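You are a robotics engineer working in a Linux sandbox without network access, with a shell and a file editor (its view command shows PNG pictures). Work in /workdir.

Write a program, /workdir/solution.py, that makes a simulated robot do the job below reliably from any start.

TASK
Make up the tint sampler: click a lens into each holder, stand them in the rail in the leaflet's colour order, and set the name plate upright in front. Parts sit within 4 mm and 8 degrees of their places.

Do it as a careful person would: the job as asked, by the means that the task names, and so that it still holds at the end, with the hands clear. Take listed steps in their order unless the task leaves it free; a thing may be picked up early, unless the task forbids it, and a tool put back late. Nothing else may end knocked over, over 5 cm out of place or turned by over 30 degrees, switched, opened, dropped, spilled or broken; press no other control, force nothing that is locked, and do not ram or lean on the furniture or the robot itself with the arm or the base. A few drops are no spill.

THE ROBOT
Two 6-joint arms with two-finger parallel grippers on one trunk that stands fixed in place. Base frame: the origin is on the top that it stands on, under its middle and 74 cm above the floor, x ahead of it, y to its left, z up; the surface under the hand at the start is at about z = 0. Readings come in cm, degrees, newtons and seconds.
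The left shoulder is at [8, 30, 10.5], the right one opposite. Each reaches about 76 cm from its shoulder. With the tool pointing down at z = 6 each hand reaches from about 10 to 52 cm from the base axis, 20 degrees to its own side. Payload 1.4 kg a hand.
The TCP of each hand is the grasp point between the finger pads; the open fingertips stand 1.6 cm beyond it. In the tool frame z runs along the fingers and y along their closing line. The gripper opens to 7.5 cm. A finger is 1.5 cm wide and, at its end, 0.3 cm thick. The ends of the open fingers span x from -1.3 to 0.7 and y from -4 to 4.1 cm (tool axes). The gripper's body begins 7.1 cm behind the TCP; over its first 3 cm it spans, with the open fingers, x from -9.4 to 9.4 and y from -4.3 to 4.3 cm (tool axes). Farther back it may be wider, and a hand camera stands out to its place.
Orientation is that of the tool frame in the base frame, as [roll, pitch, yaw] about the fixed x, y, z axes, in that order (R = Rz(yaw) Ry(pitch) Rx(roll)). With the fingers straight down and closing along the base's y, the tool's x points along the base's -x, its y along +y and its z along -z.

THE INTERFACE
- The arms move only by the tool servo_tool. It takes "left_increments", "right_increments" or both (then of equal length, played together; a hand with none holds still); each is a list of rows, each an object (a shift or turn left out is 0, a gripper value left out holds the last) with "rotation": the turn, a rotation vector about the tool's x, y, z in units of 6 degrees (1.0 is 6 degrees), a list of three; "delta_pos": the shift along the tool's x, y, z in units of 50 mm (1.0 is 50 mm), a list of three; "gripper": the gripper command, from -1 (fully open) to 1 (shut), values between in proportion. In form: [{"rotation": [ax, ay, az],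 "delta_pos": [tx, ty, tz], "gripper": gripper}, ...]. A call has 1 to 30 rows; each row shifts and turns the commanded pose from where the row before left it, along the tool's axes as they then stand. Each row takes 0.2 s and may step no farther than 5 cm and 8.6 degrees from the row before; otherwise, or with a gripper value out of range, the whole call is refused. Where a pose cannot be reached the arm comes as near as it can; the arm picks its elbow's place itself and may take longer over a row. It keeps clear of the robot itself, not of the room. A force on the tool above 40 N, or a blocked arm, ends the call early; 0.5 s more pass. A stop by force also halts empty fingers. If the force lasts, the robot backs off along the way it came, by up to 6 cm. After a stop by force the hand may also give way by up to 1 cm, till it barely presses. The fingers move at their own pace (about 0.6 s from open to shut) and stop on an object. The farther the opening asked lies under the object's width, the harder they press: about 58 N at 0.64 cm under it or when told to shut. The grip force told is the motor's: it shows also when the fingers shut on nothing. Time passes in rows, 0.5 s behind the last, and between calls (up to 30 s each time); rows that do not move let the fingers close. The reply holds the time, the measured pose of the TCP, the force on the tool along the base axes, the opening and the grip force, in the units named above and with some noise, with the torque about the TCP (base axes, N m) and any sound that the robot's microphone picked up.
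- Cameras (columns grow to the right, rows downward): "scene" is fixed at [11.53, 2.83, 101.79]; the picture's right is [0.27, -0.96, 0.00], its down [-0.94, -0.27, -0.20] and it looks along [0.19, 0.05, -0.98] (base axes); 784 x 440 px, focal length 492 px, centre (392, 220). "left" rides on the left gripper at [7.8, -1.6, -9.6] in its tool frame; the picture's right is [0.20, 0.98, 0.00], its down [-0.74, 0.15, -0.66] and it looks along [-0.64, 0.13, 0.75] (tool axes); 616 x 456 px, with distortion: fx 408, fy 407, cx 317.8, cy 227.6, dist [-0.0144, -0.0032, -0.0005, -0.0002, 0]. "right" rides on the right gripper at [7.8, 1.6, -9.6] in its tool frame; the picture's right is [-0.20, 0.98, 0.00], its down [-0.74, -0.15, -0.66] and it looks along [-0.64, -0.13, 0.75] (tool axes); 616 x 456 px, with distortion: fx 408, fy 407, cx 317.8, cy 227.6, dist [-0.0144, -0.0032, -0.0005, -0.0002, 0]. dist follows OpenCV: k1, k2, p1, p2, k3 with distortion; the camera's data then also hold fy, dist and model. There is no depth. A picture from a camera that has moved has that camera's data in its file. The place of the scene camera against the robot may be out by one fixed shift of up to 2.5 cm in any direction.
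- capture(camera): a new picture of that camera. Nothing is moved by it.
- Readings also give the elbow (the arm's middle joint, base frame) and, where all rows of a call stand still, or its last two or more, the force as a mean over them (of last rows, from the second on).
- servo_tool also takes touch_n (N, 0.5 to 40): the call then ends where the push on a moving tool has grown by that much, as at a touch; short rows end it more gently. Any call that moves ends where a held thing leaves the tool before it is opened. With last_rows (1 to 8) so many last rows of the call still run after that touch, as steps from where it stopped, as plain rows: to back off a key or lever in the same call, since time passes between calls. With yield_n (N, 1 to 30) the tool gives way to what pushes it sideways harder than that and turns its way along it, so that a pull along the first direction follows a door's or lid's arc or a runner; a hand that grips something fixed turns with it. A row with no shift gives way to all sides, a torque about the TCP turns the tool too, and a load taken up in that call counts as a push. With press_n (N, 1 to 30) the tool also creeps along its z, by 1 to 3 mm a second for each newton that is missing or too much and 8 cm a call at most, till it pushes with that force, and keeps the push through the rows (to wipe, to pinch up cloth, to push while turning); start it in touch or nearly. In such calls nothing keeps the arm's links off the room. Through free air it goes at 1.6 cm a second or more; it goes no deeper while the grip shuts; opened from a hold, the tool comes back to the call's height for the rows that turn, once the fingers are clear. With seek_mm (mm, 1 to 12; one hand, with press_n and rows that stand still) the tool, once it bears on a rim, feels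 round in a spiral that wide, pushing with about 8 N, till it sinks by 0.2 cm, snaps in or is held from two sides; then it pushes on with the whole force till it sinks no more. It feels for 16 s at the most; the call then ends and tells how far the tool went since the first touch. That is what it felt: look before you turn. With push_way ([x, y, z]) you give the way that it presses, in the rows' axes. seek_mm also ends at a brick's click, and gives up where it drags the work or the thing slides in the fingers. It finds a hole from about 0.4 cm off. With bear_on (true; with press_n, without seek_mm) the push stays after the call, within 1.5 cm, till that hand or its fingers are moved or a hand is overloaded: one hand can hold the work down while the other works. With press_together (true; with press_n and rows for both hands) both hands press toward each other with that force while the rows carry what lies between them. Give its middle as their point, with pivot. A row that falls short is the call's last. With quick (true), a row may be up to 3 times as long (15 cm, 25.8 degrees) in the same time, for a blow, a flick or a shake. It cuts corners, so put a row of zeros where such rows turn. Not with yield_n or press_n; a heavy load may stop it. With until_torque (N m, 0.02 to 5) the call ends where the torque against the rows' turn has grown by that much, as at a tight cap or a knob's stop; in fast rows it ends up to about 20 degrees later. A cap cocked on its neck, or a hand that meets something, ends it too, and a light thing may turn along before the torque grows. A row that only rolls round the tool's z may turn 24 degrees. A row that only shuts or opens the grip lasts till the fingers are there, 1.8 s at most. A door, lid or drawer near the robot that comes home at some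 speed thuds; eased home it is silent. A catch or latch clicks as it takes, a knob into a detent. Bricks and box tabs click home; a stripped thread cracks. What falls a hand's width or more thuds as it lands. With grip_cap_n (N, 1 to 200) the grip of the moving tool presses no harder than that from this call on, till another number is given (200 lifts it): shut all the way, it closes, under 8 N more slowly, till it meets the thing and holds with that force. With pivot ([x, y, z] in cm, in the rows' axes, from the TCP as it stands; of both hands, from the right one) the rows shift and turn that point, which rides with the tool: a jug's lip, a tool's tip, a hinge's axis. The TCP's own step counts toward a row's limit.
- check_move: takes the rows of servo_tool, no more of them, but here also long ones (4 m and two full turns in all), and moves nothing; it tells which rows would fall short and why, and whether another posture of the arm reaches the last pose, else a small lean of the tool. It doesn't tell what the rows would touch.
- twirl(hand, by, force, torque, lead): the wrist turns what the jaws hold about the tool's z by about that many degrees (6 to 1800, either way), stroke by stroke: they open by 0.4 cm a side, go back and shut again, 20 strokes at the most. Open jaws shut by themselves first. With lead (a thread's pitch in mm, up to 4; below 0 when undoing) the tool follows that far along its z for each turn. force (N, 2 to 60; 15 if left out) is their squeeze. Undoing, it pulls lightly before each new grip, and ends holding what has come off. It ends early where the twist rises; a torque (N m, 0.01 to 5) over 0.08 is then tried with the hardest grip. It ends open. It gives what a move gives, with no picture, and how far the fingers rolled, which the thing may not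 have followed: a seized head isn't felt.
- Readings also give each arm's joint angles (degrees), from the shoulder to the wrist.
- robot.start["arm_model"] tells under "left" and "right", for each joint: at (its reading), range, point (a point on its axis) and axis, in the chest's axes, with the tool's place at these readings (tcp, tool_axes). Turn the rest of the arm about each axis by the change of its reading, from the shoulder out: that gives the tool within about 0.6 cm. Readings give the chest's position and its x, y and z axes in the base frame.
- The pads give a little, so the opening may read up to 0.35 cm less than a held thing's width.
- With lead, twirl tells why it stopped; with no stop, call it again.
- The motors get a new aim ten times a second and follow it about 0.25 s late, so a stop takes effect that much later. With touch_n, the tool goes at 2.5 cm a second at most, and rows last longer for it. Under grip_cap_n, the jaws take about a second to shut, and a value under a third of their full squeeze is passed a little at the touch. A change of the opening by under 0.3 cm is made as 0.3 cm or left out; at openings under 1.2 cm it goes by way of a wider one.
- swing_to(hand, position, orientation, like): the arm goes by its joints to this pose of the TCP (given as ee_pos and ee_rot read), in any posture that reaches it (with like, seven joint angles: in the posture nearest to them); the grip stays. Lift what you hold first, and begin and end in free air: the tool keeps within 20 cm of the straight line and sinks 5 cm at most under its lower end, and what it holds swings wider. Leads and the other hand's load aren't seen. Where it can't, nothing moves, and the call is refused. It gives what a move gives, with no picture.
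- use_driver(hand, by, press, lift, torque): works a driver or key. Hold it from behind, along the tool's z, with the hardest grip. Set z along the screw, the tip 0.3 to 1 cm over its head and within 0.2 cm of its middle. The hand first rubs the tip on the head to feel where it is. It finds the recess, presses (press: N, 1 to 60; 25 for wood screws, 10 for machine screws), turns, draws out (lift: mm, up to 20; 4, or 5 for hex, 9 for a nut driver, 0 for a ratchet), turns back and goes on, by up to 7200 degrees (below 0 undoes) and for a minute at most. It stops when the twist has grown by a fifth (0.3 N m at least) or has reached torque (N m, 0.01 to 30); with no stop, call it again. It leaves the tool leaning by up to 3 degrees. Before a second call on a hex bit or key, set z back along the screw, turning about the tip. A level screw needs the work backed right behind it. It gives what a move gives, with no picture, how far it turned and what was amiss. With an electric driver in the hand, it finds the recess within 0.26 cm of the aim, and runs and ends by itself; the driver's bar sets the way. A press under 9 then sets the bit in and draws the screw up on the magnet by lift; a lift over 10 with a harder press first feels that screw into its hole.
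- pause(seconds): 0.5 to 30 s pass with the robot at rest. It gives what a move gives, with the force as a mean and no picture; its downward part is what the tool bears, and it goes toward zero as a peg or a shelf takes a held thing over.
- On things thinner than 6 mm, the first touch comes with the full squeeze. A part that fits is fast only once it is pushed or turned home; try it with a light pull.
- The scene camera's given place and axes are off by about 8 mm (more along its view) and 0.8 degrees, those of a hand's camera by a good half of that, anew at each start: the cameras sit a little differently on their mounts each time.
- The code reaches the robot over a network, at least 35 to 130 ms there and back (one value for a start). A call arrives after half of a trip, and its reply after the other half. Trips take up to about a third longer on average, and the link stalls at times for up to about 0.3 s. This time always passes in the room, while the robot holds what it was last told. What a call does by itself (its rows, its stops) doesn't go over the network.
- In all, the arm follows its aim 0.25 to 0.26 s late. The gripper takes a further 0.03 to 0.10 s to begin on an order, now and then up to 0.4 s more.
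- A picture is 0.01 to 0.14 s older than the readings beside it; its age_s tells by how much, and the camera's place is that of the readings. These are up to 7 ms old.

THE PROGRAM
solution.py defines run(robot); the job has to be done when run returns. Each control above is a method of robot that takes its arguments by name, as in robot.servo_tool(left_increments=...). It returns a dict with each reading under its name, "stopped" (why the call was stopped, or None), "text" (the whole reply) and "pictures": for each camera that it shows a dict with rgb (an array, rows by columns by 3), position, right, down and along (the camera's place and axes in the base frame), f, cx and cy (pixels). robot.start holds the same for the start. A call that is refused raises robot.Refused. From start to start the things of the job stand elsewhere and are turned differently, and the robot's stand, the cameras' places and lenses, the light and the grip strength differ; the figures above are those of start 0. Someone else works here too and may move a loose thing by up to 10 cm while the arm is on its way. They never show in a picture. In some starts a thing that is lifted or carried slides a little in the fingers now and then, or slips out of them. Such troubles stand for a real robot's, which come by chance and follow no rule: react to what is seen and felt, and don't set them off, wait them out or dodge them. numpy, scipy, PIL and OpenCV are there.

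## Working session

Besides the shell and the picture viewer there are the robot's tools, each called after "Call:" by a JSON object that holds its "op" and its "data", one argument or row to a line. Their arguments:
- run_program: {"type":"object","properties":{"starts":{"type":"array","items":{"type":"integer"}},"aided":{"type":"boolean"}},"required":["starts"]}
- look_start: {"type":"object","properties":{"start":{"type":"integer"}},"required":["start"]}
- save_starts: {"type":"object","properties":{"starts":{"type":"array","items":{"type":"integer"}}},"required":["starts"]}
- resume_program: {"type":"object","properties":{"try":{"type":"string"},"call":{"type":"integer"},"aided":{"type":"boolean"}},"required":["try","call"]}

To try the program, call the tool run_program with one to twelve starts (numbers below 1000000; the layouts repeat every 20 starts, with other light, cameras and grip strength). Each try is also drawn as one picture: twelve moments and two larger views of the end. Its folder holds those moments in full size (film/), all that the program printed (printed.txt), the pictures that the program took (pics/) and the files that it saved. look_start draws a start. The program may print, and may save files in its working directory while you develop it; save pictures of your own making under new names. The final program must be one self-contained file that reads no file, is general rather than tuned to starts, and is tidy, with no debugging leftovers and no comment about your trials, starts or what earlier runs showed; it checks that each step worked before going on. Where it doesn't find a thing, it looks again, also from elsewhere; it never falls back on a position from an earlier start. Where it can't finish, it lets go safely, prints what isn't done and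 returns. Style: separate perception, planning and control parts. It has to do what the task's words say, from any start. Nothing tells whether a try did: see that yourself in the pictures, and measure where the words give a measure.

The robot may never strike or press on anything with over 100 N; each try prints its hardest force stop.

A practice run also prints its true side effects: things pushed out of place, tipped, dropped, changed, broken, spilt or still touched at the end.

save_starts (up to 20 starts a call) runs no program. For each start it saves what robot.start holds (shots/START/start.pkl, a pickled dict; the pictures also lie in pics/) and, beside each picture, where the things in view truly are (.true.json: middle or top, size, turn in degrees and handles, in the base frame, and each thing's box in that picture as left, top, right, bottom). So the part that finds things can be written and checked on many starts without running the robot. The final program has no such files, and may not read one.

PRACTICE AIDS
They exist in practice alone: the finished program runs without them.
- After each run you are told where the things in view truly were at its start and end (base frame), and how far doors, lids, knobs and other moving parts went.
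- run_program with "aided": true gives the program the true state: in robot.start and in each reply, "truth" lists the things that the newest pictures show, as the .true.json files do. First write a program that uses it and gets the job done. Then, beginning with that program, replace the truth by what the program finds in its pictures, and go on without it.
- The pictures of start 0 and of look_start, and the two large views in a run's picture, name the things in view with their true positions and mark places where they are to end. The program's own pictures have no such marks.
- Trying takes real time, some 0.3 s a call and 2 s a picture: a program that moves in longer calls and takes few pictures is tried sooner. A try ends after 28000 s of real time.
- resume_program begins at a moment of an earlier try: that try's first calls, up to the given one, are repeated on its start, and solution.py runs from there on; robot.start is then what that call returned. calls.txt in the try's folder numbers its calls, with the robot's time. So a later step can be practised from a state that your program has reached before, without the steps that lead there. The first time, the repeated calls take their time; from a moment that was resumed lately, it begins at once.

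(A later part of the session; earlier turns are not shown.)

```bash
cd /workdir/dev; wc -l p*.py; cat mk.sh; cat p1_geom.py p2_shapes.py
```

```text
    89 p1_geom.py
   367 p2_shapes.py
   157 p35_model.py
   249 p3_view.py
   428 p4_find.py
    58 p5_leaflet.py
   189 p65_moves.py
   131 p6_plan.py
   225 p7_control.py
   447 p8_job.py
    27 pc.py
  2367 total
#!/bin/bash
# builds core.py from the parts; with arguments also ../solution.py = core + those files
cd /workdir/dev; cat p1_geom.py p2_shapes.py p3_view.py p35_model.py p4_find.py $(ls p5_*.py 2>/dev/null) p6_plan.py p65_moves.py p7_control.py $(ls p8_*.py 2>/dev/null) > core.py
if [ -n "$1" ]; then cat core.py "$@" > ../solution.py; fi
"""Make up the tint sampler: lenses into holders, holders into the rail, name plate in front.

Lengths are in cm and angles in degrees unless a name says otherwise.  A pose is a 4x4 matrix.
The file has four parts: shapes of the things, perception, planning and control, and the job itself.
"""
import contextlib
import itertools
from collections import namedtuple

import cv2
import numpy as np
from scipy import ndimage
from scipy.optimize import least_squares, linear_sum_assignment
from scipy.spatial import ConvexHull
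from scipy.spatial.transform import Rotation


# ======================================================================================
# Geometry
# ======================================================================================

X, Y, Z = np.eye(3)


def pose(rotation=None, place=(0.0, 0.0, 0.0)):
    result = np.eye(4)
    if rotation is not None:
        result[:3, :3] = rotation
    result[:3, 3] = place
    return result


def turn(vector):
    """Rotation matrix of a rotation vector in degrees."""
    return cv2.Rodrigues(np.radians(np.asarray(vector, float)))[0]


def turn_of(rotation):
    return np.degrees(Rotation.from_matrix(rotation).as_rotvec())


def inverse(frame):
    return pose(frame[:3, :3].T, -frame[:3, :3].T @ frame[:3, 3])


def carry(frame, points):
    return np.asarray(points, float) @ frame[:3, :3].T + frame[:3, 3]


def shifted(frame, shift):
    return pose(frame[:3, :3], frame[:3, 3] + shift)


def nudged(frame, step):
    """The frame shifted by step[:3] and turned about its origin by step[3:], both in its own axes."""
    return frame @ pose(turn(step[3:]), step[:3])


def step_between(first, second):
    """The step that nudges the first frame into the second."""
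    between = inverse(first) @ second
    return np.r_[between[:3, 3], turn_of(between[:3, :3])]


def flat_pose(x, y, z, yaw=0.0):
    return pose(turn(Z * yaw), (x, y, z))


def yaw_of(frame):
    return float(np.degrees(np.arctan2(frame[1, 0], frame[0, 0])))


def wrapped(angle, period=360.0):
    return (angle + period / 2) % period - period / 2


def unit(vectors):
    vectors = np.asarray(vectors, float)
    return vectors / np.maximum(np.linalg.norm(vectors, axis=-1, keepdims=True), 1e-9)


def sample_line(start, end, spacing, margin=0.0):
    """Evenly spread points on a line and the line's direction at each."""
    start, end = np.asarray(start, float), np.asarray(end, float)
    length = np.linalg.norm(end - start)
    count = max(1, int(round((length - 2 * margin) / spacing)))
    along = margin + (np.arange(count) + 0.5) / count * (length - 2 * margin)
    way = (end - start) / length
    return start + along[:, None] * way, np.tile(way, (count, 1))


# ======================================================================================
# Shapes of the things
# ======================================================================================

BOARD_HALF = (14.5, 40.0)
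BOARD_FACE_HALF = (14.32, 39.83)
BOARD_TOP = 0.9
PEDESTAL_TOP = 2.1
PEDESTAL_RADIUS = 1.3

LENS_RADIUS = 2.09
LENS_THICKNESS = 0.4
LENS_RIM = 0.29

RING_RADIUS = 2.64
RING_HOLE = 1.87
RING_MOUTH = 2.28
RING_LEDGE = 0.476
HOLDER_THICKNESS = 0.8
HANDLE_HALF_WIDTH = 0.696
HANDLE_END = 7.98
HANDLE_FOOT = 0.02
HANDLE_TOP = 0.745
TAPER = (0.205, 0.126, 0.06)
RING_BEVEL = 0.092
FOOT_BEVEL = 0.052
GLANCING = 0.15

PLATE_HALF_LENGTH = 6.0
PLATE_HALF_THICKNESS = 0.15
PLATE_HEIGHT = 3.4
STRIPE = (3.05, 3.37)
STRIPE_HALF_LENGTH = 5.956
REST_HALF = (6.59, 0.8)
REST_HEIGHT = 0.99

# The stand's frame lies on the table under its middle, x away from the robot and y along the rail.
# All places are given in that frame as it is at the start.
SLOTS = 7
STAND_BEHIND_BOARD_MIDDLE = 7.5
BASE_HALF = (4.95, 20.97)
BASE_TOP = 2.5
BASE_BEVEL = 0.08
BASE_FOOT = 0.05
RAIL_HALF_LENGTH = 20.31
RAIL_FRONT = -1.9
SLOT_PITCH = 5.8
SLOT_HALF_WIDTH = 0.735
SLOT_CHAMFER = 0.38
SLOT_FLOOR = 2.08
FRONT_WALL_END = 3.28
BACK_WALL_END = 5.08
BACK_WALL_FACE = 2.79
BACK_WALL_REAR = 1.97
FRONT_WALL_FACE = 3.63
FRONT_WALL_OUTSIDE = 4.24
PLATE_SLOT_X = -4.0
PLATE_BOX_HALF = (0.71, 6.71)
PLATE_MOUTH_HALF = (0.35, 6.22)
PLATE_BOX_TOP = 3.49

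# The slots lean back by 45 degrees: SLOT_UP runs up a slot, SLOT_OUT out of its back wall.
SLOT_UP = unit([1.0, 0.0, 1.0])
SLOT_OUT = unit([-1.0, 0.0, 1.0])

# A finger's outline in the tool frame, y counted outward from half the opening.
FINGER_OUTLINE = np.array([[-4.21, 0.10, -3.0], [-0.65, -0.04, 1.24], [0.59, -0.02, 1.46],
                           [0.73, 0.21, 1.40], [0.81, 0.65, -1.42], [0.87, 1.46, -3.5]])
PAD_OUTLINE = np.array([[0.81, 0, -1.42], [0.73, 0, 1.4], [0.6, 0, 1.48], [-0.65, 0, 1.26], [-4.21, 0, -3.0]])
FINGER_ROOT = np.array([[0.9, 2.75, -6.2], [0.9, 2.85, -9.0], [0.9, 0.2, -9.0], [-6.0, 0.2, -5.0]])


class Solid:
    """A convex body that hides what lies behind it."""

    def __init__(self, corners):
        self.corners = np.asarray(corners, float)
        self.planes = np.unique(ConvexHull(corners).equations.round(6), axis=0)

    def distance(self, points):
        """How far the nearest of the points keeps off, at the least; negative inside."""
        return (points @ self.planes[:, :3].T + self.planes[:, 3]).max(1).min()

    def hides(self, eye, points, grown=-0.03):
        at_eye = self.planes[:, :3] @ eye + self.planes[:, 3] - grown
        at_point = points @ self.planes[:, :3].T + self.planes[:, 3] - grown
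        with np.errstate(divide='ignore', invalid='ignore'):
            crossing = at_eye / (at_eye - at_point)
        enters = np.where((at_eye > 0) & (at_point < 0), crossing, 0.0).max(1)
        leaves = np.where((at_eye < 0) & (at_point > 0), crossing, 1.0).min(1)
        return (enters < leaves) & ~((at_eye > 0) & (at_point > 0)).any(1)


class Outlined(Solid):
    """A convex body that also knows its edges."""

    def __init__(self, corners, spacing):
        super().__init__(corners)
        corners, lines = self.corners, []
        touching = np.abs(corners @ self.planes[:, :3].T + self.planes[:, 3]) < 1e-4
        for first, second in itertools.combinations(range(len(corners)), 2):
            faces = self.planes[touching[first] & touching[second]]
            if len(faces) == 2:
                points, ways = sample_line(corners[first], corners[second], spacing, 0.04)
                left_first = np.cross(faces[0, :3], faces[1, :3]) @ ways[0] > 0
                lines.append((points, ways, np.tile(faces if left_first else faces[::-1], (len(points), 1, 1))))
        self.points, self.ways, self.faces = joined(lines)

    def facing(self, eye):
        """How squarely the eye sees the two faces beside each edge point, as a cosine."""
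        return (self.faces[..., :3] * unit(eye - self.points)[:, None]).sum(2)

    def outline(self, eye, glancing=0.0):
        """The edges against the background, with the body on their left.

        A glossy face that is seen at a glancing angle mirrors the background, and counts as such.
        """
        left, right = (self.facing(eye) > glancing).T
        return self.points[left != right], (self.ways * np.where(left, 1, -1)[:, None])[left != right]

    def creases(self, eye):
        """The edges between two faces that are both well in view."""
        in_view = self.facing(eye).min(1) > 0.05
        return self.points[in_view], self.ways[in_view]


def box_corners(xs, ys, zs):
    return np.array(list(itertools.product(xs, ys, zs)), float)


def circle(radius, count):
    angle = (np.arange(count) + 0.5) * 2 * np.pi / count
    radial = np.c_[np.cos(angle), np.sin(angle), np.zeros(count)]
    return radius * radial, np.cross(Z, radial)


def polygon(corners, spacing, margin=0.0, closed=True):
    corners = [np.asarray(corner, float) for corner in corners]
    ends = zip(corners, corners[1:] + corners[:1]) if closed else zip(corners, corners[1:])
    return joined([sample_line(start, end, spacing, margin) for start, end in ends])


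def rectangle(half, z, spacing, margin=0.0, x=0.0):
    signs = ((1, -1), (1, 1), (-1, 1), (-1, -1))
    return polygon([(x + i * half[0], j * half[1], z) for i, j in signs], spacing, margin)


def joined(parts):
    return tuple(np.concatenate(column) for column in zip(*parts))


def with_contrast(lines, contrast):
    """Contrast 1: darker on the left of the line's direction, seen from above; 0: not known."""
    return lines[0], lines[1], np.full(len(lines[0]), float(contrast))


def wall_silhouette(lines, low, high, eye):
    """The outline of an upright wall: its foot where it faces the eye, else its top."""
    points, ways = lines
    facing = ((eye - points) * np.cross(ways, Z)).sum(1) > 0
    near, far = (low, high) if eye[2] > (low + high) / 2 else (high, low)
    return points + np.where(facing, near, far)[:, None] * Z, ways


def disc(radius, low, high):
    points = circle(radius, 16)[0]
    return Solid(np.r_[points + Z * low, points + Z * high])


def beside_line(xs, inner, outer, z):
    """Pairs of points to both sides of a stretch of the x axis."""
    return np.array([[(x, side * inner, z), (x, side * outer, z)] for x in xs for side in (1, -1)])


def around_circle(inner, outer, z):
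    radial = circle(1.0, 16)[0]
    return np.stack([inner * radial, outer * radial], 1) + Z * z


# A loose thing's shape has solids, edges, and probes: pairs of points, the first on a dark or tinted
# part of it and the second on the pale board beside it.  Its yaws are those to try when searching.

class LensShape:
    """Origin in the middle of the lens."""

    probes = around_circle(1.7, 2.6, 0.0)
    yaws = (0,)

    def __init__(self):
        self.rim = circle(LENS_RADIUS, 56)
        self.solids = [disc(LENS_RADIUS, -LENS_THICKNESS / 2, LENS_THICKNESS / 2)]

    def edges(self, eye):
        return with_contrast(wall_silhouette(self.rim, -LENS_RIM / 2, LENS_RIM / 2, eye), 1)


class HolderShape:
    """Origin under the middle of the ring, recess up, the handle along -x."""

    probes = np.r_[around_circle(2.3, 3.5, 0.4), beside_line(np.linspace(-7.4, -3.8, 6), 0.0, 1.5, 0.4)]
    yaws = range(0, 360, 6)

    def __init__(self, filled):
        self.filled = filled
        points, ways = circle(RING_RADIUS, 64)
        free = (points[:, 0] > 0) | (np.abs(points[:, 1]) > HANDLE_HALF_WIDTH + 0.15)
        self.outer = points[free], ways[free]
        points, ways = circle(RING_HOLE, 40)
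        self.hole = points, -ways
        across, through = np.array([-1, 1]) * HANDLE_HALF_WIDTH, np.array([HANDLE_FOOT, HANDLE_TOP])
        tapered = np.array([1, -1])
        self.handle = Outlined(np.r_[box_corners((-RING_RADIUS, TAPER[0] - HANDLE_END), across, through),
                                     box_corners([-HANDLE_END], across + tapered * TAPER[1],
                                                 through + tapered * TAPER[2])], 0.2)
        self.solids = [self.handle, disc(RING_RADIUS, 0.0, HOLDER_THICKNESS)]

    def edges(self, eye):
        points, ways = wall_silhouette(self.outer, FOOT_BEVEL, HOLDER_THICKNESS - RING_BEVEL, eye)
        seen = ~self.handle.hides(eye, points)
        parts = [(points[seen], ways[seen])]
        points, ways = self.handle.outline(eye, GLANCING)
        seen = (points[:, 0] < -RING_RADIUS - 0.3) & ~self.solids[1].hides(eye, points, 0.1)
        parts.append((points[seen], ways[seen]))
        if not self.filled:
            points, ways = wall_silhouette(self.hole, 0.0, RING_LEDGE, eye)
            seen = np.ones(len(points), bool)
            for height, radius in ((HOLDER_THICKNESS, RING_MOUTH - 0.1), (RING_LEDGE, RING_HOLE + 0.01)):
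                share = (height - points[:, 2]) / (eye[2] - points[:, 2])
                seen &= np.linalg.norm((points + share[:, None] * (eye - points))[:, :2], axis=1) < radius
            parts.append((points[seen], ways[seen]))
        return with_contrast(joined(parts), 1)


class PlateShape:
    """Origin under the middle of the plate, x along it.  Both faces bear lettering and a dark stripe."""

    probes = beside_line(np.linspace(-5.5, 5.5, 12), 0.3, 2.6, 1.7)
    yaws = range(-90, 90, 4)

    def __init__(self):
        length, thickness = np.array([-1, 1]) * PLATE_HALF_LENGTH, np.array([-1, 1]) * PLATE_HALF_THICKNESS
        self.solids = [Outlined(box_corners(length, thickness, (0, PLATE_HEIGHT)), 0.15)]

    def edges(self, eye):
        points, ways = self.solids[0].creases(eye)
        at_ends = np.abs(ways[:, 0]) < 0.5
        points, ways = joined([self.solids[0].outline(eye), (points[at_ends], ways[at_ends])])
        above_rest = points[:, 2] > REST_HEIGHT + 0.3
        parts = [with_contrast((points[above_rest], ways[above_rest]), 0)]
        side = np.sign(eye[1])
        if abs(eye[1]) > 0.08 * np.linalg.norm(eye):
            corners = [(side * x, side * PLATE_HALF_THICKNESS, z) for x, z in (
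                (STRIPE_HALF_LENGTH, STRIPE[0]), (-STRIPE_HALF_LENGTH, STRIPE[0]),
                (-STRIPE_HALF_LENGTH, STRIPE[1]), (STRIPE_HALF_LENGTH, STRIPE[1]))]
            parts.append(with_contrast(polygon(corners, 0.3), 1))
        return joined(parts)


class PropShape:
    """Something fixed that is only in the way: a lens's pedestal, or the block that the plate comes in."""

    def __init__(self, solid):
        self.solids = [solid]


def in_rail(up, out, y):
    return up * SLOT_UP + out * SLOT_OUT + y * Y


def slot_y(index):
    """Slots are counted from the left, as the robot faces the stand."""
    return ((SLOTS - 1) / 2 - index) * SLOT_PITCH


def slot_place(index):
    """The pose of a holder that is home in its slot."""
    return pose(np.c_[SLOT_UP, Y, SLOT_OUT], in_rail(SLOT_FLOOR + HANDLE_END, BACK_WALL_FACE, slot_y(index)))


PLATE_PLACE = flat_pose(PLATE_SLOT_X, 0.0, BASE_TOP, 90.0)


class BoardShape:
    """The pale board that everything stands on."""

    solids = ()

    def __init__(self):
        points, ways = rectangle(BOARD_FACE_HALF, BOARD_TOP, 1.0, 0.5, -STAND_BEHIND_BOARD_MIDDLE)
        self.border = with_contrast((points, -ways), 1)

    def edges(self, eye):
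        return self.border


class StandShape:
    """The base, the rail with its slots, and the slot for the plate."""

    def __init__(self):
        end = RAIL_HALF_LENGTH
        shoulder = np.array([RAIL_FRONT, 0, FRONT_WALL_OUTSIDE / SLOT_OUT[2] + RAIL_FRONT])
        front = [np.array([RAIL_FRONT, 0, BASE_TOP]), shoulder, in_rail(FRONT_WALL_END, FRONT_WALL_OUTSIDE, 0),
                 in_rail(FRONT_WALL_END, FRONT_WALL_FACE + 0.2, 0)]
        back = [in_rail(BACK_WALL_END, BACK_WALL_FACE, 0), in_rail(BACK_WALL_END, BACK_WALL_REAR, 0)]
        back.append(np.array([back[1][0], 0, BASE_TOP]))
        feet = [np.array([x, 0, BASE_TOP]) for x in (front[3][0], -1.3)]
        self.solids = [Solid(box_corners((-BASE_HALF[0], BASE_HALF[0]), (-BASE_HALF[1], BASE_HALF[1]),
                                         (BOARD_TOP, BASE_TOP))),
                       Solid(box_corners(PLATE_SLOT_X + np.array([-1, 1]) * PLATE_BOX_HALF[0],
                                         (-PLATE_BOX_HALF[1], PLATE_BOX_HALF[1]), (BASE_TOP, PLATE_BOX_TOP))),
                       Solid([p + s * end * Y for p in front + feet[:1] for s in (-1, 1)]),
                       Solid([p + s * end * Y for p in back + feet[1:] for s in (-1, 1)])]
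        lines = [sample_line(p - end * Y, p + end * Y, 0.8, 0.3) for p in front[:3] + back[:2]]
        for side in (-1, 1):
            lines.append(polygon([p + side * end * Y for p in front[:3]], 0.3, 0.15, closed=False))
            lines.append(polygon([p + side * end * Y for p in back], 0.3, 0.15, closed=False))
        borders = [end] + [slot_y(i) + s * SLOT_HALF_WIDTH for i in range(SLOTS) for s in (1, -1)] + [-end]
        for left, right in zip(borders[::2], borders[1::2]):
            side = [(SLOT_FLOOR, left), (BACK_WALL_END - SLOT_CHAMFER, left), (BACK_WALL_END, left - SLOT_CHAMFER),
                    (BACK_WALL_END, right + SLOT_CHAMFER), (BACK_WALL_END - SLOT_CHAMFER, right), (SLOT_FLOOR, right)]
            self.solids.append(Solid([in_rail(up, out, y) for up, y in side
                                      for out in (BACK_WALL_FACE, FRONT_WALL_FACE)]))
            face = [in_rail(up, FRONT_WALL_FACE, y) for up, y in side]
            lines += [polygon(face[:3], 0.25, 0.08, closed=False), sample_line(face[2], face[3], 0.7, 0.2),
                      polygon(face[3:], 0.25, 0.08, closed=False)]
        lines += [rectangle(PLATE_BOX_HALF, PLATE_BOX_TOP, 0.4, 0.15, PLATE_SLOT_X),
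                  rectangle(PLATE_MOUTH_HALF, PLATE_BOX_TOP, 0.4, 0.1, PLATE_SLOT_X)]
        self.fixed_lines = with_contrast(joined(lines), 0)
        self.base = rectangle(BASE_HALF, 0.0, 0.6, 0.3)

    def edges(self, eye):
        base = with_contrast(wall_silhouette(self.base, BOARD_TOP + BASE_FOOT, BASE_TOP - BASE_BEVEL, eye), 1)
        points, ways, contrast = joined([self.fixed_lines, base])
        seen = ~np.any([solid.hides(eye, points, -0.12 if i == 0 else -0.03) for i, solid in enumerate(self.solids)], axis=0)
        return points[seen], ways[seen], contrast[seen]


class FingersShape:
    """Both fingers at one opening, in the tool frame."""

    def __init__(self, gap):
        self.gap = gap
        self.solids = []

    def corners(self, side, outline=FINGER_OUTLINE):
        return (outline + Y * self.gap / 2) * [1, side, 1]

    def edges(self, eye):
        parts = []
        for side in (1, -1):
            corners = self.corners(side)
            inner_face_seen = self.gap > 1.0 and side * eye[1] < self.gap / 2 - 0.7
            for i in range(0 if inner_face_seen else 2, len(corners) - 1):
                points, ways = sample_line(corners[i], corners[i + 1], 0.12 if i == 2 else 0.25, 0.06)
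                parts.append((points, -side * ways))
        return with_contrast(joined(parts), 1)


def hand_points(gap):
    """Points on the fingers and on the underside of the gripper's body, in the tool frame."""
    outer_edge = [(-0.65, 0.25, 1.24), (-4.2, 1.3, -3.0)]
    finger = np.r_[polygon(np.r_[FINGER_ROOT[3:], FINGER_OUTLINE, FINGER_ROOT[:1]], 0.6, closed=False)[0],
                   polygon(outer_edge, 0.6, closed=False)[0], FINGER_OUTLINE[1:4], outer_edge[:1]] + Y * gap / 2
    body = box_corners(np.linspace(-9.4, 9.4, 11), np.linspace(-4.3, 4.3, 5), [-7.1])
    return np.r_[finger, finger * [1, -1, 1], body]
```

```bash
cd /workdir/dev; cat p3_view.py p35_model.py
```

```text
# ======================================================================================
# Perception: fitting shapes to pictures
# ======================================================================================

EDGE_NOISE_PX = 1.0
EDGE_SPACING_PX = 4.0
LEAST_EDGE_STRENGTH = 3.0
GLARE_WEIGHT = 0.35  # of an edge whose contrast is the wrong way round
MOUNT_SPREAD = np.array([0.8, 0.8, 1.4, 0.6, 0.6, 0.6])


def stated_camera_pose(picture):
    axes = np.array([picture['right'], picture['down'], picture['along']]).T
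    return pose(Rotation.from_matrix(axes).as_matrix(), picture['position'])


class View:
    """One picture of a hand camera."""

    def __init__(self, picture):
        self.rgb = np.asarray(picture['rgb'])
        self.height, self.width = self.rgb.shape[:2]
        self.focal = np.array([picture['f'], picture.get('fy', picture['f'])], float)
        self.centre = np.array([picture['cx'], picture['cy']], float)
        self.distortion = np.array(picture.get('dist', np.zeros(5)), float)
        self.smooth = cv2.GaussianBlur(self.rgb.astype(np.float32), (0, 0), 0.6)
        self.paleness = np.log(self.smooth.min(2) + 15.0)
        self.blocked = np.zeros((self.height, self.width), np.uint8)

    def project(self, points):
        """Pixels of points given in the camera's frame; far outside the picture for points beside it."""
        depth = points[..., 2]
        x, y = (points[..., i] / np.maximum(depth, 1e-3) for i in (0, 1))
        square = np.minimum(x * x + y * y, 2.0)
        k1, k2, p1, p2, k3 = self.distortion
        scale = 1 + square * (k1 + square * (k2 + square * k3))
        xc, yc = np.clip(x, -1.5, 1.5), np.clip(y, -1.5, 1.5)
        bent = np.stack([x * scale + 2 * p1 * xc * yc + p2 * (square + 2 * xc * xc),
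                         y * scale + 2 * p2 * xc * yc + p1 * (square + 2 * yc * yc)], -1)
        return np.where(depth[..., None] > 0.5, np.clip(bent, -20, 20), -20.0) * self.focal + self.centre

    def shows(self, pixels, margin=3):
        column, row = np.round(pixels[..., 0]).astype(int), np.round(pixels[..., 1]).astype(int)
        inside = (column >= margin) & (row >= margin) & (column < self.width - margin) & (row < self.height - margin)
        return inside & (self.blocked[np.where(inside, row, 0), np.where(inside, column, 0)] == 0)

    def block(self, points, margin=4):
        """Hide the convex hull of points in the camera's frame."""
        hull = cv2.convexHull(np.round(self.project(points)).astype(np.int32))
        cv2.fillConvexPoly(self.blocked, hull, 1)
        cv2.polylines(self.blocked, [hull], True, 1, 2 * margin)

    @staticmethod
    def sample(image, pixels):
        grid = np.asarray(pixels, np.float32).reshape(len(pixels), -1, 2)
        values = cv2.remap(image, grid[..., 0], grid[..., 1], cv2.INTER_LINEAR, borderMode=cv2.BORDER_REPLICATE)
        return values.reshape(np.shape(pixels)[:-1] + image.shape[2:])

    def pixels_and_normals(self, points, ways):
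        pixels = self.project(points)
        along = unit(self.project(points + 0.01 * ways) - pixels)
        return pixels, np.c_[-along[:, 1], along[:, 0]]

    def find_edges(self, pixels, normals, contrast, reach):
        """How far along each normal the likeliest edge lies, and its strength."""
        steps = np.arange(-reach - 1, reach + 1.01, 0.5)
        line = pixels[:, None] + steps[None, :, None] * normals[:, None]
        sideways = np.c_[normals[:, 1], -normals[:, 0]][:, None]
        profile = np.mean([self.sample(self.smooth, line + side * sideways) for side in (-1.2, 0, 1.2)], axis=0)
        slope = np.sqrt(((profile[:, 2:] - profile[:, :-2]) ** 2).mean(2))
        palest = profile.min(2)
        slope[(palest[:, 2:] - palest[:, :-2]) * contrast[:, None] < 0] *= GLARE_WEIGHT
        middle = slope[:, 1:-1]
        is_peak = (middle >= slope[:, 2:]) & (middle >= slope[:, :-2])
        nearness = np.exp(-0.5 * (steps[2:-2] / (0.7 * reach)) ** 2)
        merit = is_peak * np.minimum(middle, 16 + 0.2 * middle) * nearness
        best, each = merit.argmax(1), np.arange(len(pixels))
        before, peak, after = slope[each, best], slope[each, best + 1], slope[each, best + 2]
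        offset = steps[best + 2] + 0.25 * (before - after) / np.minimum(before - 2 * peak + after, -1e-6)
        found = merit.max(1) > 0
        return np.where(found, offset, 0.0), np.where(found, peak, 0.0)


class Body:
    """A shape at a pose.  Its slack tells how far it may be off along and about its own axes."""

    def __init__(self, shape, frame, slack=(0, 0, 0, 0, 0, 0)):
        self.shape = shape
        self.frame = frame
        self.slack = np.array(slack, float)
        self.seen = 0
        self.support = 0.0


def visible_edges(view, camera, body, bodies):
    """The edge points of a body, in its own frame, that the camera should see."""
    to_body = inverse(body.frame) @ camera
    points, ways, contrast = body.shape.edges(to_body[:3, 3])
    pixels = view.project(carry(inverse(to_body), points))
    travelled = np.cumsum(np.minimum(np.linalg.norm(np.diff(pixels, axis=0, prepend=-99), axis=1), EDGE_SPACING_PX))
    seen = view.shows(pixels) & (np.diff(travelled // EDGE_SPACING_PX, prepend=-1) > 0)
    points, ways, contrast = points[seen], ways[seen], contrast[seen]
    seen = np.ones(len(points), bool)
    for other in bodies:
        if other is not body and len(points):
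            to_other = inverse(other.frame)
            eye, there = carry(to_other, camera[:3, 3]), carry(to_other @ body.frame, points)
            for solid in other.shape.solids:
                seen &= ~solid.hides(eye, there, 0.08)
    return points[seen], ways[seen], contrast[seen]


def outline_merits(view, points, ways, contrast, moved, blur):
    """How well an outline, given in the camera's frame, lies on the picture in each of its moved places."""
    paleness = cv2.GaussianBlur(view.paleness, (0, 0), 0.7 * blur)
    across = 1.2 * blur * view.pixels_and_normals(points, ways)[1]
    pixels = view.project(moved)
    rise = view.sample(paleness, pixels + across) - view.sample(paleness, pixels - across)
    return (np.clip(np.where(contrast != 0, rise, np.abs(rise) / 2), -0.2, 0.45) * view.shows(pixels)).sum(1)


def coarse_shift(view, camera, bodies, reach, hiders=(), rolls=(0.0,)):
    """The turn of the camera, up to reach pixels, that lays the bodies' outlines best on the picture."""
    lines = []
    for body in bodies:
        points, ways, contrast = visible_edges(view, camera, body, list(bodies) + list(hiders))
        to_camera = inverse(camera) @ body.frame
        known = contrast != 0
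        lines.append((carry(to_camera, points[known]), ways[known] @ to_camera[:3, :3].T, contrast[known]))
    points, ways, contrast = joined(lines)
    if len(points) < 8:
        return np.zeros(6)
    step = max(1.5, reach / 14)
    grid = np.arange(-reach, reach + 0.1, step) / view.focal[0]
    turns = np.array(list(itertools.product(grid, grid, np.radians(rolls))))
    moved = np.einsum('pi,kij->kpj', points, Rotation.from_rotvec(turns).as_matrix())
    merit = outline_merits(view, points, ways, contrast, moved, step)
    merit *= 1 - 0.15 * (turns[:, :2] ** 2).sum(1) / grid[-1] ** 2
    return np.r_[0, 0, 0, np.degrees(turns[merit.argmax()])]


def coarse_nudge(view, camera, body, reach, hiders=()):
    """The nudge of a body, up to reach along and about its axes, that lays its outline best on the picture."""
    points, ways, contrast = visible_edges(view, camera, body, hiders)
    if len(points) < 8:
        return np.zeros(6)
    steps = np.array(list(itertools.product(*[np.linspace(-r, r, 13 if r else 1) for r in reach])))
    to_camera = inverse(camera) @ body.frame
    rotations = Rotation.from_rotvec(steps[:, 3:], degrees=True).as_matrix()
    moved = carry(to_camera, np.einsum('kij,pj->kpi', rotations, points) + steps[:, None, :3])
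    merit = outline_merits(view, carry(to_camera, points), ways @ to_camera[:3, :3].T, contrast, moved, 2.0)
    return steps[merit.argmax()]


def fit_bodies(view, camera, certainty, bodies, reaches=(8, 5, 3, 2), hiders=(), start=None):
    """Move the camera and the bodies that have slack until the bodies' edges lie on the picture's.

    certainty is the information matrix of the camera's pose, or None for a camera that is known.
    Returns the camera's pose and the information that the picture gave about it.
    """
    loose = [np.flatnonzero(body.slack) for body in bodies]
    columns = np.cumsum([6] + [len(axes) for axes in loose])
    prior = np.diag(np.concatenate([np.zeros(6)] + [b.slack[axes] ** -2.0 for b, axes in zip(bodies, loose)]))
    prior[:6, :6] = 1e9 * np.eye(6) if certainty is None else certainty
    expected_camera, expected = camera, [body.frame for body in bodies]
    camera = camera if start is None else start
    gained = np.zeros_like(prior)
    for reach in reaches:
        matches = [match_edges(view, camera, body, list(bodies) + list(hiders), reach) for body in bodies]
        for _ in range(4):
            gained, pull = np.zeros_like(prior), np.zeros(len(prior))
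            for i, (body, (points, targets, normals)) in enumerate(zip(bodies, matches)):
                misfit, by_camera, by_body = edge_misfit(view, camera, body, points, targets, normals)
                weight = 1 / (1 + (misfit / (0.3 * reach)) ** 2) ** 2 / EDGE_NOISE_PX ** 2
                where = np.r_[0:6, columns[i]:columns[i + 1]]
                slope = np.c_[by_camera, by_body[:, loose[i]]]
                gained[np.ix_(where, where)] += slope.T @ (weight[:, None] * slope)
                pull[where] += slope.T @ (weight * misfit)
                body.support = np.sum(np.abs(misfit) < 1.0) / max(body.seen, 1)
            drift = np.concatenate([step_between(expected_camera, camera)] + [
                step_between(frame, body.frame)[axes] for frame, body, axes in zip(expected, bodies, loose)])
            change = -np.linalg.solve(gained + prior, pull + prior @ drift)
            camera = nudged(camera, change[:6])
            for i, body in enumerate(bodies):
                step = np.zeros(6)
                step[loose[i]] = change[columns[i]:columns[i + 1]]
                body.frame = nudged(body.frame, step)
    rest = (gained + prior)[6:, 6:]
    return camera, gained[:6, :6] - gained[:6, 6:] @ np.linalg.solve(rest, gained[6:, :6])


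def match_edges(view, camera, body, bodies, reach):
    points, ways, contrast = visible_edges(view, camera, body, bodies)
    body.seen = len(points)
    if not len(points):
        return points, np.zeros((0, 2)), np.zeros((0, 2))
    to_camera = inverse(camera) @ body.frame
    pixels, normals = view.pixels_and_normals(carry(to_camera, points), ways @ to_camera[:3, :3].T)
    offset, strength = view.find_edges(pixels, normals, contrast, reach)
    targets = pixels + offset[:, None] * normals
    found = (strength > LEAST_EDGE_STRENGTH) & view.shows(targets)
    return points[found], targets[found], normals[found]


def edge_misfit(view, camera, body, points, targets, normals):
    """Distances in pixels from the edges found, and their slopes by a nudge of the camera and of the body."""
    to_camera = inverse(camera) @ body.frame
    seen = carry(to_camera, points)
    misfit = ((view.project(seen) - targets) * normals).sum(1)
    scaled = normals * view.focal / seen[:, 2:]
    slope = np.c_[scaled, -(scaled * seen[:, :2]).sum(1) / seen[:, 2]]
    own_slope = slope @ to_camera[:3, :3]
    by_camera = -np.c_[slope, np.radians(np.cross(seen, slope))]
    return misfit, by_camera, np.c_[own_slope, np.radians(np.cross(points, own_slope))]


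def block_fingers(view, mount, gap):
    fingers, to_camera = FingersShape(gap), inverse(mount)
    for side in (1, -1):
        view.block(carry(to_camera, fingers.corners(side)[:5]))
        upper = np.r_[FINGER_OUTLINE[[0, 4, 5]], [[0.6, 0.0, -1.42]], FINGER_ROOT]
        view.block(carry(to_camera, fingers.corners(side, upper)))
    view.block(carry(to_camera, box_corners((-3.0, 1.5), (-4.3, 4.3), (-8.0, -7.0))))


def fit_mount(pictures, stated):
    """The camera's true pose on the tool, from pictures of the fingers at known openings, and how well it fits."""
    views = [View(dict(picture, rgb=np.dstack([np.max(picture['rgb'], 2)] * 3))) for picture, _ in pictures]
    fingers = [Body(FingersShape(gap), np.eye(4)) for _, gap in pictures]
    across = np.linspace(-1.8, 1.8, 23)
    shifts = np.array(list(itertools.product(across, across, np.linspace(-2.5, 2.5, 11))))
    merit = np.zeros(len(shifts))
    for view, body in zip(views, fingers):
        points, ways, contrast = (column[::3] for column in visible_edges(view, stated, body, []))
        points = carry(inverse(stated), points)
        merit += outline_merits(view, points, ways @ stated[:3, :3], contrast, points - shifts[:, None], 4.0)

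    def misfits(step):
        edges = [edge_misfit(view, nudged(stated, step), body, *match)[0]
                 for view, body, match in zip(views, fingers, matches)]
        return np.concatenate(edges + [step / MOUNT_SPREAD])

    step = np.r_[shifts[merit.argmax()], 0, 0, 0]
    for reach in (9, 6, 4, 3, 2, 2):
        matches = [match_edges(view, nudged(stated, step), body, [], reach) for view, body in zip(views, fingers)]
        step = least_squares(misfits, step, loss='cauchy', f_scale=0.3 * reach).x
    return nudged(stated, step), np.sum(np.abs(misfits(step)[:-6]) < 1) / sum(body.seen for body in fingers)


# ======================================================================================
# Perception: where the arms truly are
# ======================================================================================

class Chain:
    """An arm's kinematics as its motors read them."""

    def __init__(self, start, side):
        model = start['arm_model'][side]
        chest = pose(np.array(start['chest axes']).T, start['chest position'])
        self.moving = [i for i, (low, high) in enumerate(model['range']) if high > low]
        self.home = np.array(model['at'])[self.moving]
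        self.limits = np.array(model['range'])[self.moving]
        self.points = carry(chest, np.array(model['point'])[self.moving])
        self.axes = unit(np.array(model['axis'])[self.moving] @ chest[:3, :3].T)
        self.tool = chest @ pose(Rotation.from_matrix(np.array(model['tool_axes']).T).as_matrix(), model['tcp'])
        self.shoulder = self.points[0] * [1, 1, 0]

    def forward(self, joints):
        """The tool's pose, and each joint's axis and a point on it."""
        link, axes, points = np.eye(4), [], []
        for point, axis, angle in zip(self.points, self.axes, joints - self.home):
            axes.append(link[:3, :3] @ axis)
            points.append(carry(link, point))
            rotation = turn(axis * angle)
            link = link @ pose(rotation, point - rotation @ point)
        return link @ self.tool, np.array(axes), np.array(points)

    def tool_and_slopes(self, joints):
        """The tool's pose, and its nudge for a degree of each joint."""
        tool, axes, points = self.forward(joints)
        return tool, nudges_by_turns(tool, axes, points)

    def weight_torques(self, joints):
        """Roughly what the arm's own weight asks of each joint, in N m."""
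        tool, axes, points = self.forward(joints)
        masses = ((2, (points[1] + points[2]) / 2, 1.2), (3, (points[2] + points[3]) / 2, 1.0),
                  (4, points[4], 0.5), (6, carry(tool, (1.0, 0.0, -9.0)), 0.9))
        torques = np.zeros(6)
        for bearers, place, kg in masses:
            lever = place - points[:bearers]
            torques[:bearers] += 0.0981 * kg * (axes[:bearers, 1] * lever[:, 0] - axes[:bearers, 0] * lever[:, 1])
        return torques

    def margin(self, joints):
        return float(np.minimum(joints - self.limits[:, 0], self.limits[:, 1] - joints).min())


def nudges_by_turns(frame, axes, points):
    """The nudge of a frame (one column each) for a turn of one degree about each axis."""
    shifts = np.radians(np.cross(axes, frame[:3, 3] - points))
    return np.r_[(shifts @ frame[:3, :3]).T, (axes @ frame[:3, :3]).T]


def passed_on(offset):
    """The matrix that turns a frame's nudge into that of a frame fixed to it at this offset."""
    slides = np.r_[offset[:3, :3].T, np.zeros((3, 3))]
    return np.c_[slides, nudges_by_turns(offset, np.eye(3), np.zeros((3, 3)))]


def solve_joints(tool_and_slopes, target, joints):
    """Joint angles that put the tool at the target, or None."""
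    weights = np.array([1, 1, 1, 0.35, 0.35, 0.35])
    for _ in range(30):
        tool, slopes = tool_and_slopes(joints)
        error = step_between(tool, target) * weights
        if np.abs(error).max() < 0.002:
            return joints
        slopes = slopes * weights[:, None]
        change = np.linalg.solve(slopes.T @ slopes + 1e-4 * np.eye(6), slopes.T @ error)
        joints = joints + change * min(1.0, 25 / np.abs(change).max())
    return None


class TrueArm:
    """A Kalman estimate, fed by the hand's camera, of how the arm differs from its readings."""

    OFFSET, SAG, BACKLASH, LOCAL, BASE, TOOL = (slice(i, i + 6) for i in range(0, 36, 6))
    LOCAL_SPREAD = np.array([0.06, 0.06, 0.06, 0.12, 0.12, 0.1])
    LOCAL_RANGE = 40.0
    PLAY = 0.17
    GIVE = np.array([0.0, 0.1, 0.05, 0.5, 0.5, 0.0])  # degrees a N m
    PICTURE_NOISE = np.array([0.015, 0.015, 0.02, 0.05, 0.05, 0.05])

    def __init__(self, chain, mount):
        self.chain = chain
        self.mount = mount
        self.joints = chain.home
        self.foot = pose(place=chain.shoulder)
        self.play = np.zeros(6)
        self.state = np.zeros(36)
        self.state[self.SAG] = self.GIVE
        self.state[self.BACKLASH] = (-0.16, -0.03, -0.01, -0.05, -0.08, -0.05)
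        spread = np.r_[[1.5, 1.5, 2.0, 2.5, 2.5, 2.0], [0.01, 0.15, 0.2, 0.6, 0.6, 0.3], [0.04] * 6,
                       self.LOCAL_SPREAD, [1.2, 1.2, 1.0, 0.7, 1.0, 1.0], [0.15, 0.15, 0.15, 0.4, 0.4, 0.4]]
        self.covariance = np.diag(spread ** 2)
        self.correct(chain.tool @ mount, np.diag(np.array([1.0, 1.0, 0.8, 5.0, 5.0, 5.0]) ** -2.0))

    def refer_to(self, frame):
        """From now on give all poses in this frame, whose place is known only roughly."""
        self.foot = inverse(frame) @ self.foot
        self.covariance[self.BASE, self.BASE] += np.diag([2.0, 2.0, 0.0, 0.0, 0.0, 3.0]) ** 2

    def follow(self, joints):
        """Take note that the motors have turned to these angles."""
        moved = joints - self.joints
        self.play = np.clip(self.play + moved / self.PLAY, -1, 1)
        self.joints = joints
        keep = np.ones(len(self.state))
        keep[self.LOCAL] = np.exp(-np.linalg.norm(moved) / self.LOCAL_RANGE)
        self.state *= keep
        self.covariance *= np.outer(keep, keep)
        self.covariance[self.LOCAL, self.LOCAL] += np.diag((1 - keep[self.LOCAL] ** 2) * self.LOCAL_SPREAD ** 2)

    def motor_angles(self, joints):
        """The motors' angles for these joint angles, once the gears' play is taken up."""
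        way = np.clip((joints - self.joints) / 0.02 + self.play, -1, 1)
        return joints - self.state[self.BACKLASH] * (way - self.play)

    def tool_and_slopes(self, joints):
        state = self.state
        true_joints = (joints + state[self.OFFSET] + state[self.LOCAL] + state[self.BACKLASH] * self.play
                       + state[self.SAG] * self.chain.weight_torques(joints))
        tool, slopes = self.chain.tool_and_slopes(true_joints)
        on_foot = shifted(tool, -self.chain.shoulder)
        return nudged(nudged(self.foot, state[self.BASE]) @ on_foot, state[self.TOOL]), slopes

    def tool(self):
        return self.tool_and_slopes(self.joints)[0]

    def camera(self):
        return self.tool() @ self.mount

    def camera_slopes(self):
        tool, by_joints = self.tool_and_slopes(self.joints)
        by_base = passed_on(inverse(self.foot) @ tool)
        return passed_on(self.mount) @ np.c_[by_joints, by_joints * self.chain.weight_torques(self.joints),
                                             by_joints * self.play, by_joints, by_base, np.eye(6)]

    def camera_covariance(self):
        slopes = self.camera_slopes()
        return slopes @ self.covariance @ slopes.T + np.diag(self.PICTURE_NOISE ** 2)

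    def correct(self, camera, information):
        """Learn from a measured pose of the camera."""
        noise = np.linalg.inv(information + 1e-4 * np.eye(6)) + np.diag(self.PICTURE_NOISE ** 2)
        surprise = step_between(self.camera(), camera)
        self.covariance *= np.clip(surprise @ np.linalg.solve(self.camera_covariance() + noise, surprise) / 30, 1, 4)
        before = self.state.copy()
        for _ in range(3):
            slopes = self.camera_slopes()
            gain = self.covariance @ slopes.T @ np.linalg.inv(slopes @ self.covariance @ slopes.T + noise)
            self.state = before + gain @ (step_between(self.camera(), camera) + slopes @ (self.state - before))
        rest = np.eye(len(before)) - gain @ slopes
        self.covariance = rest @ self.covariance @ rest.T + gain @ noise @ gain.T
```

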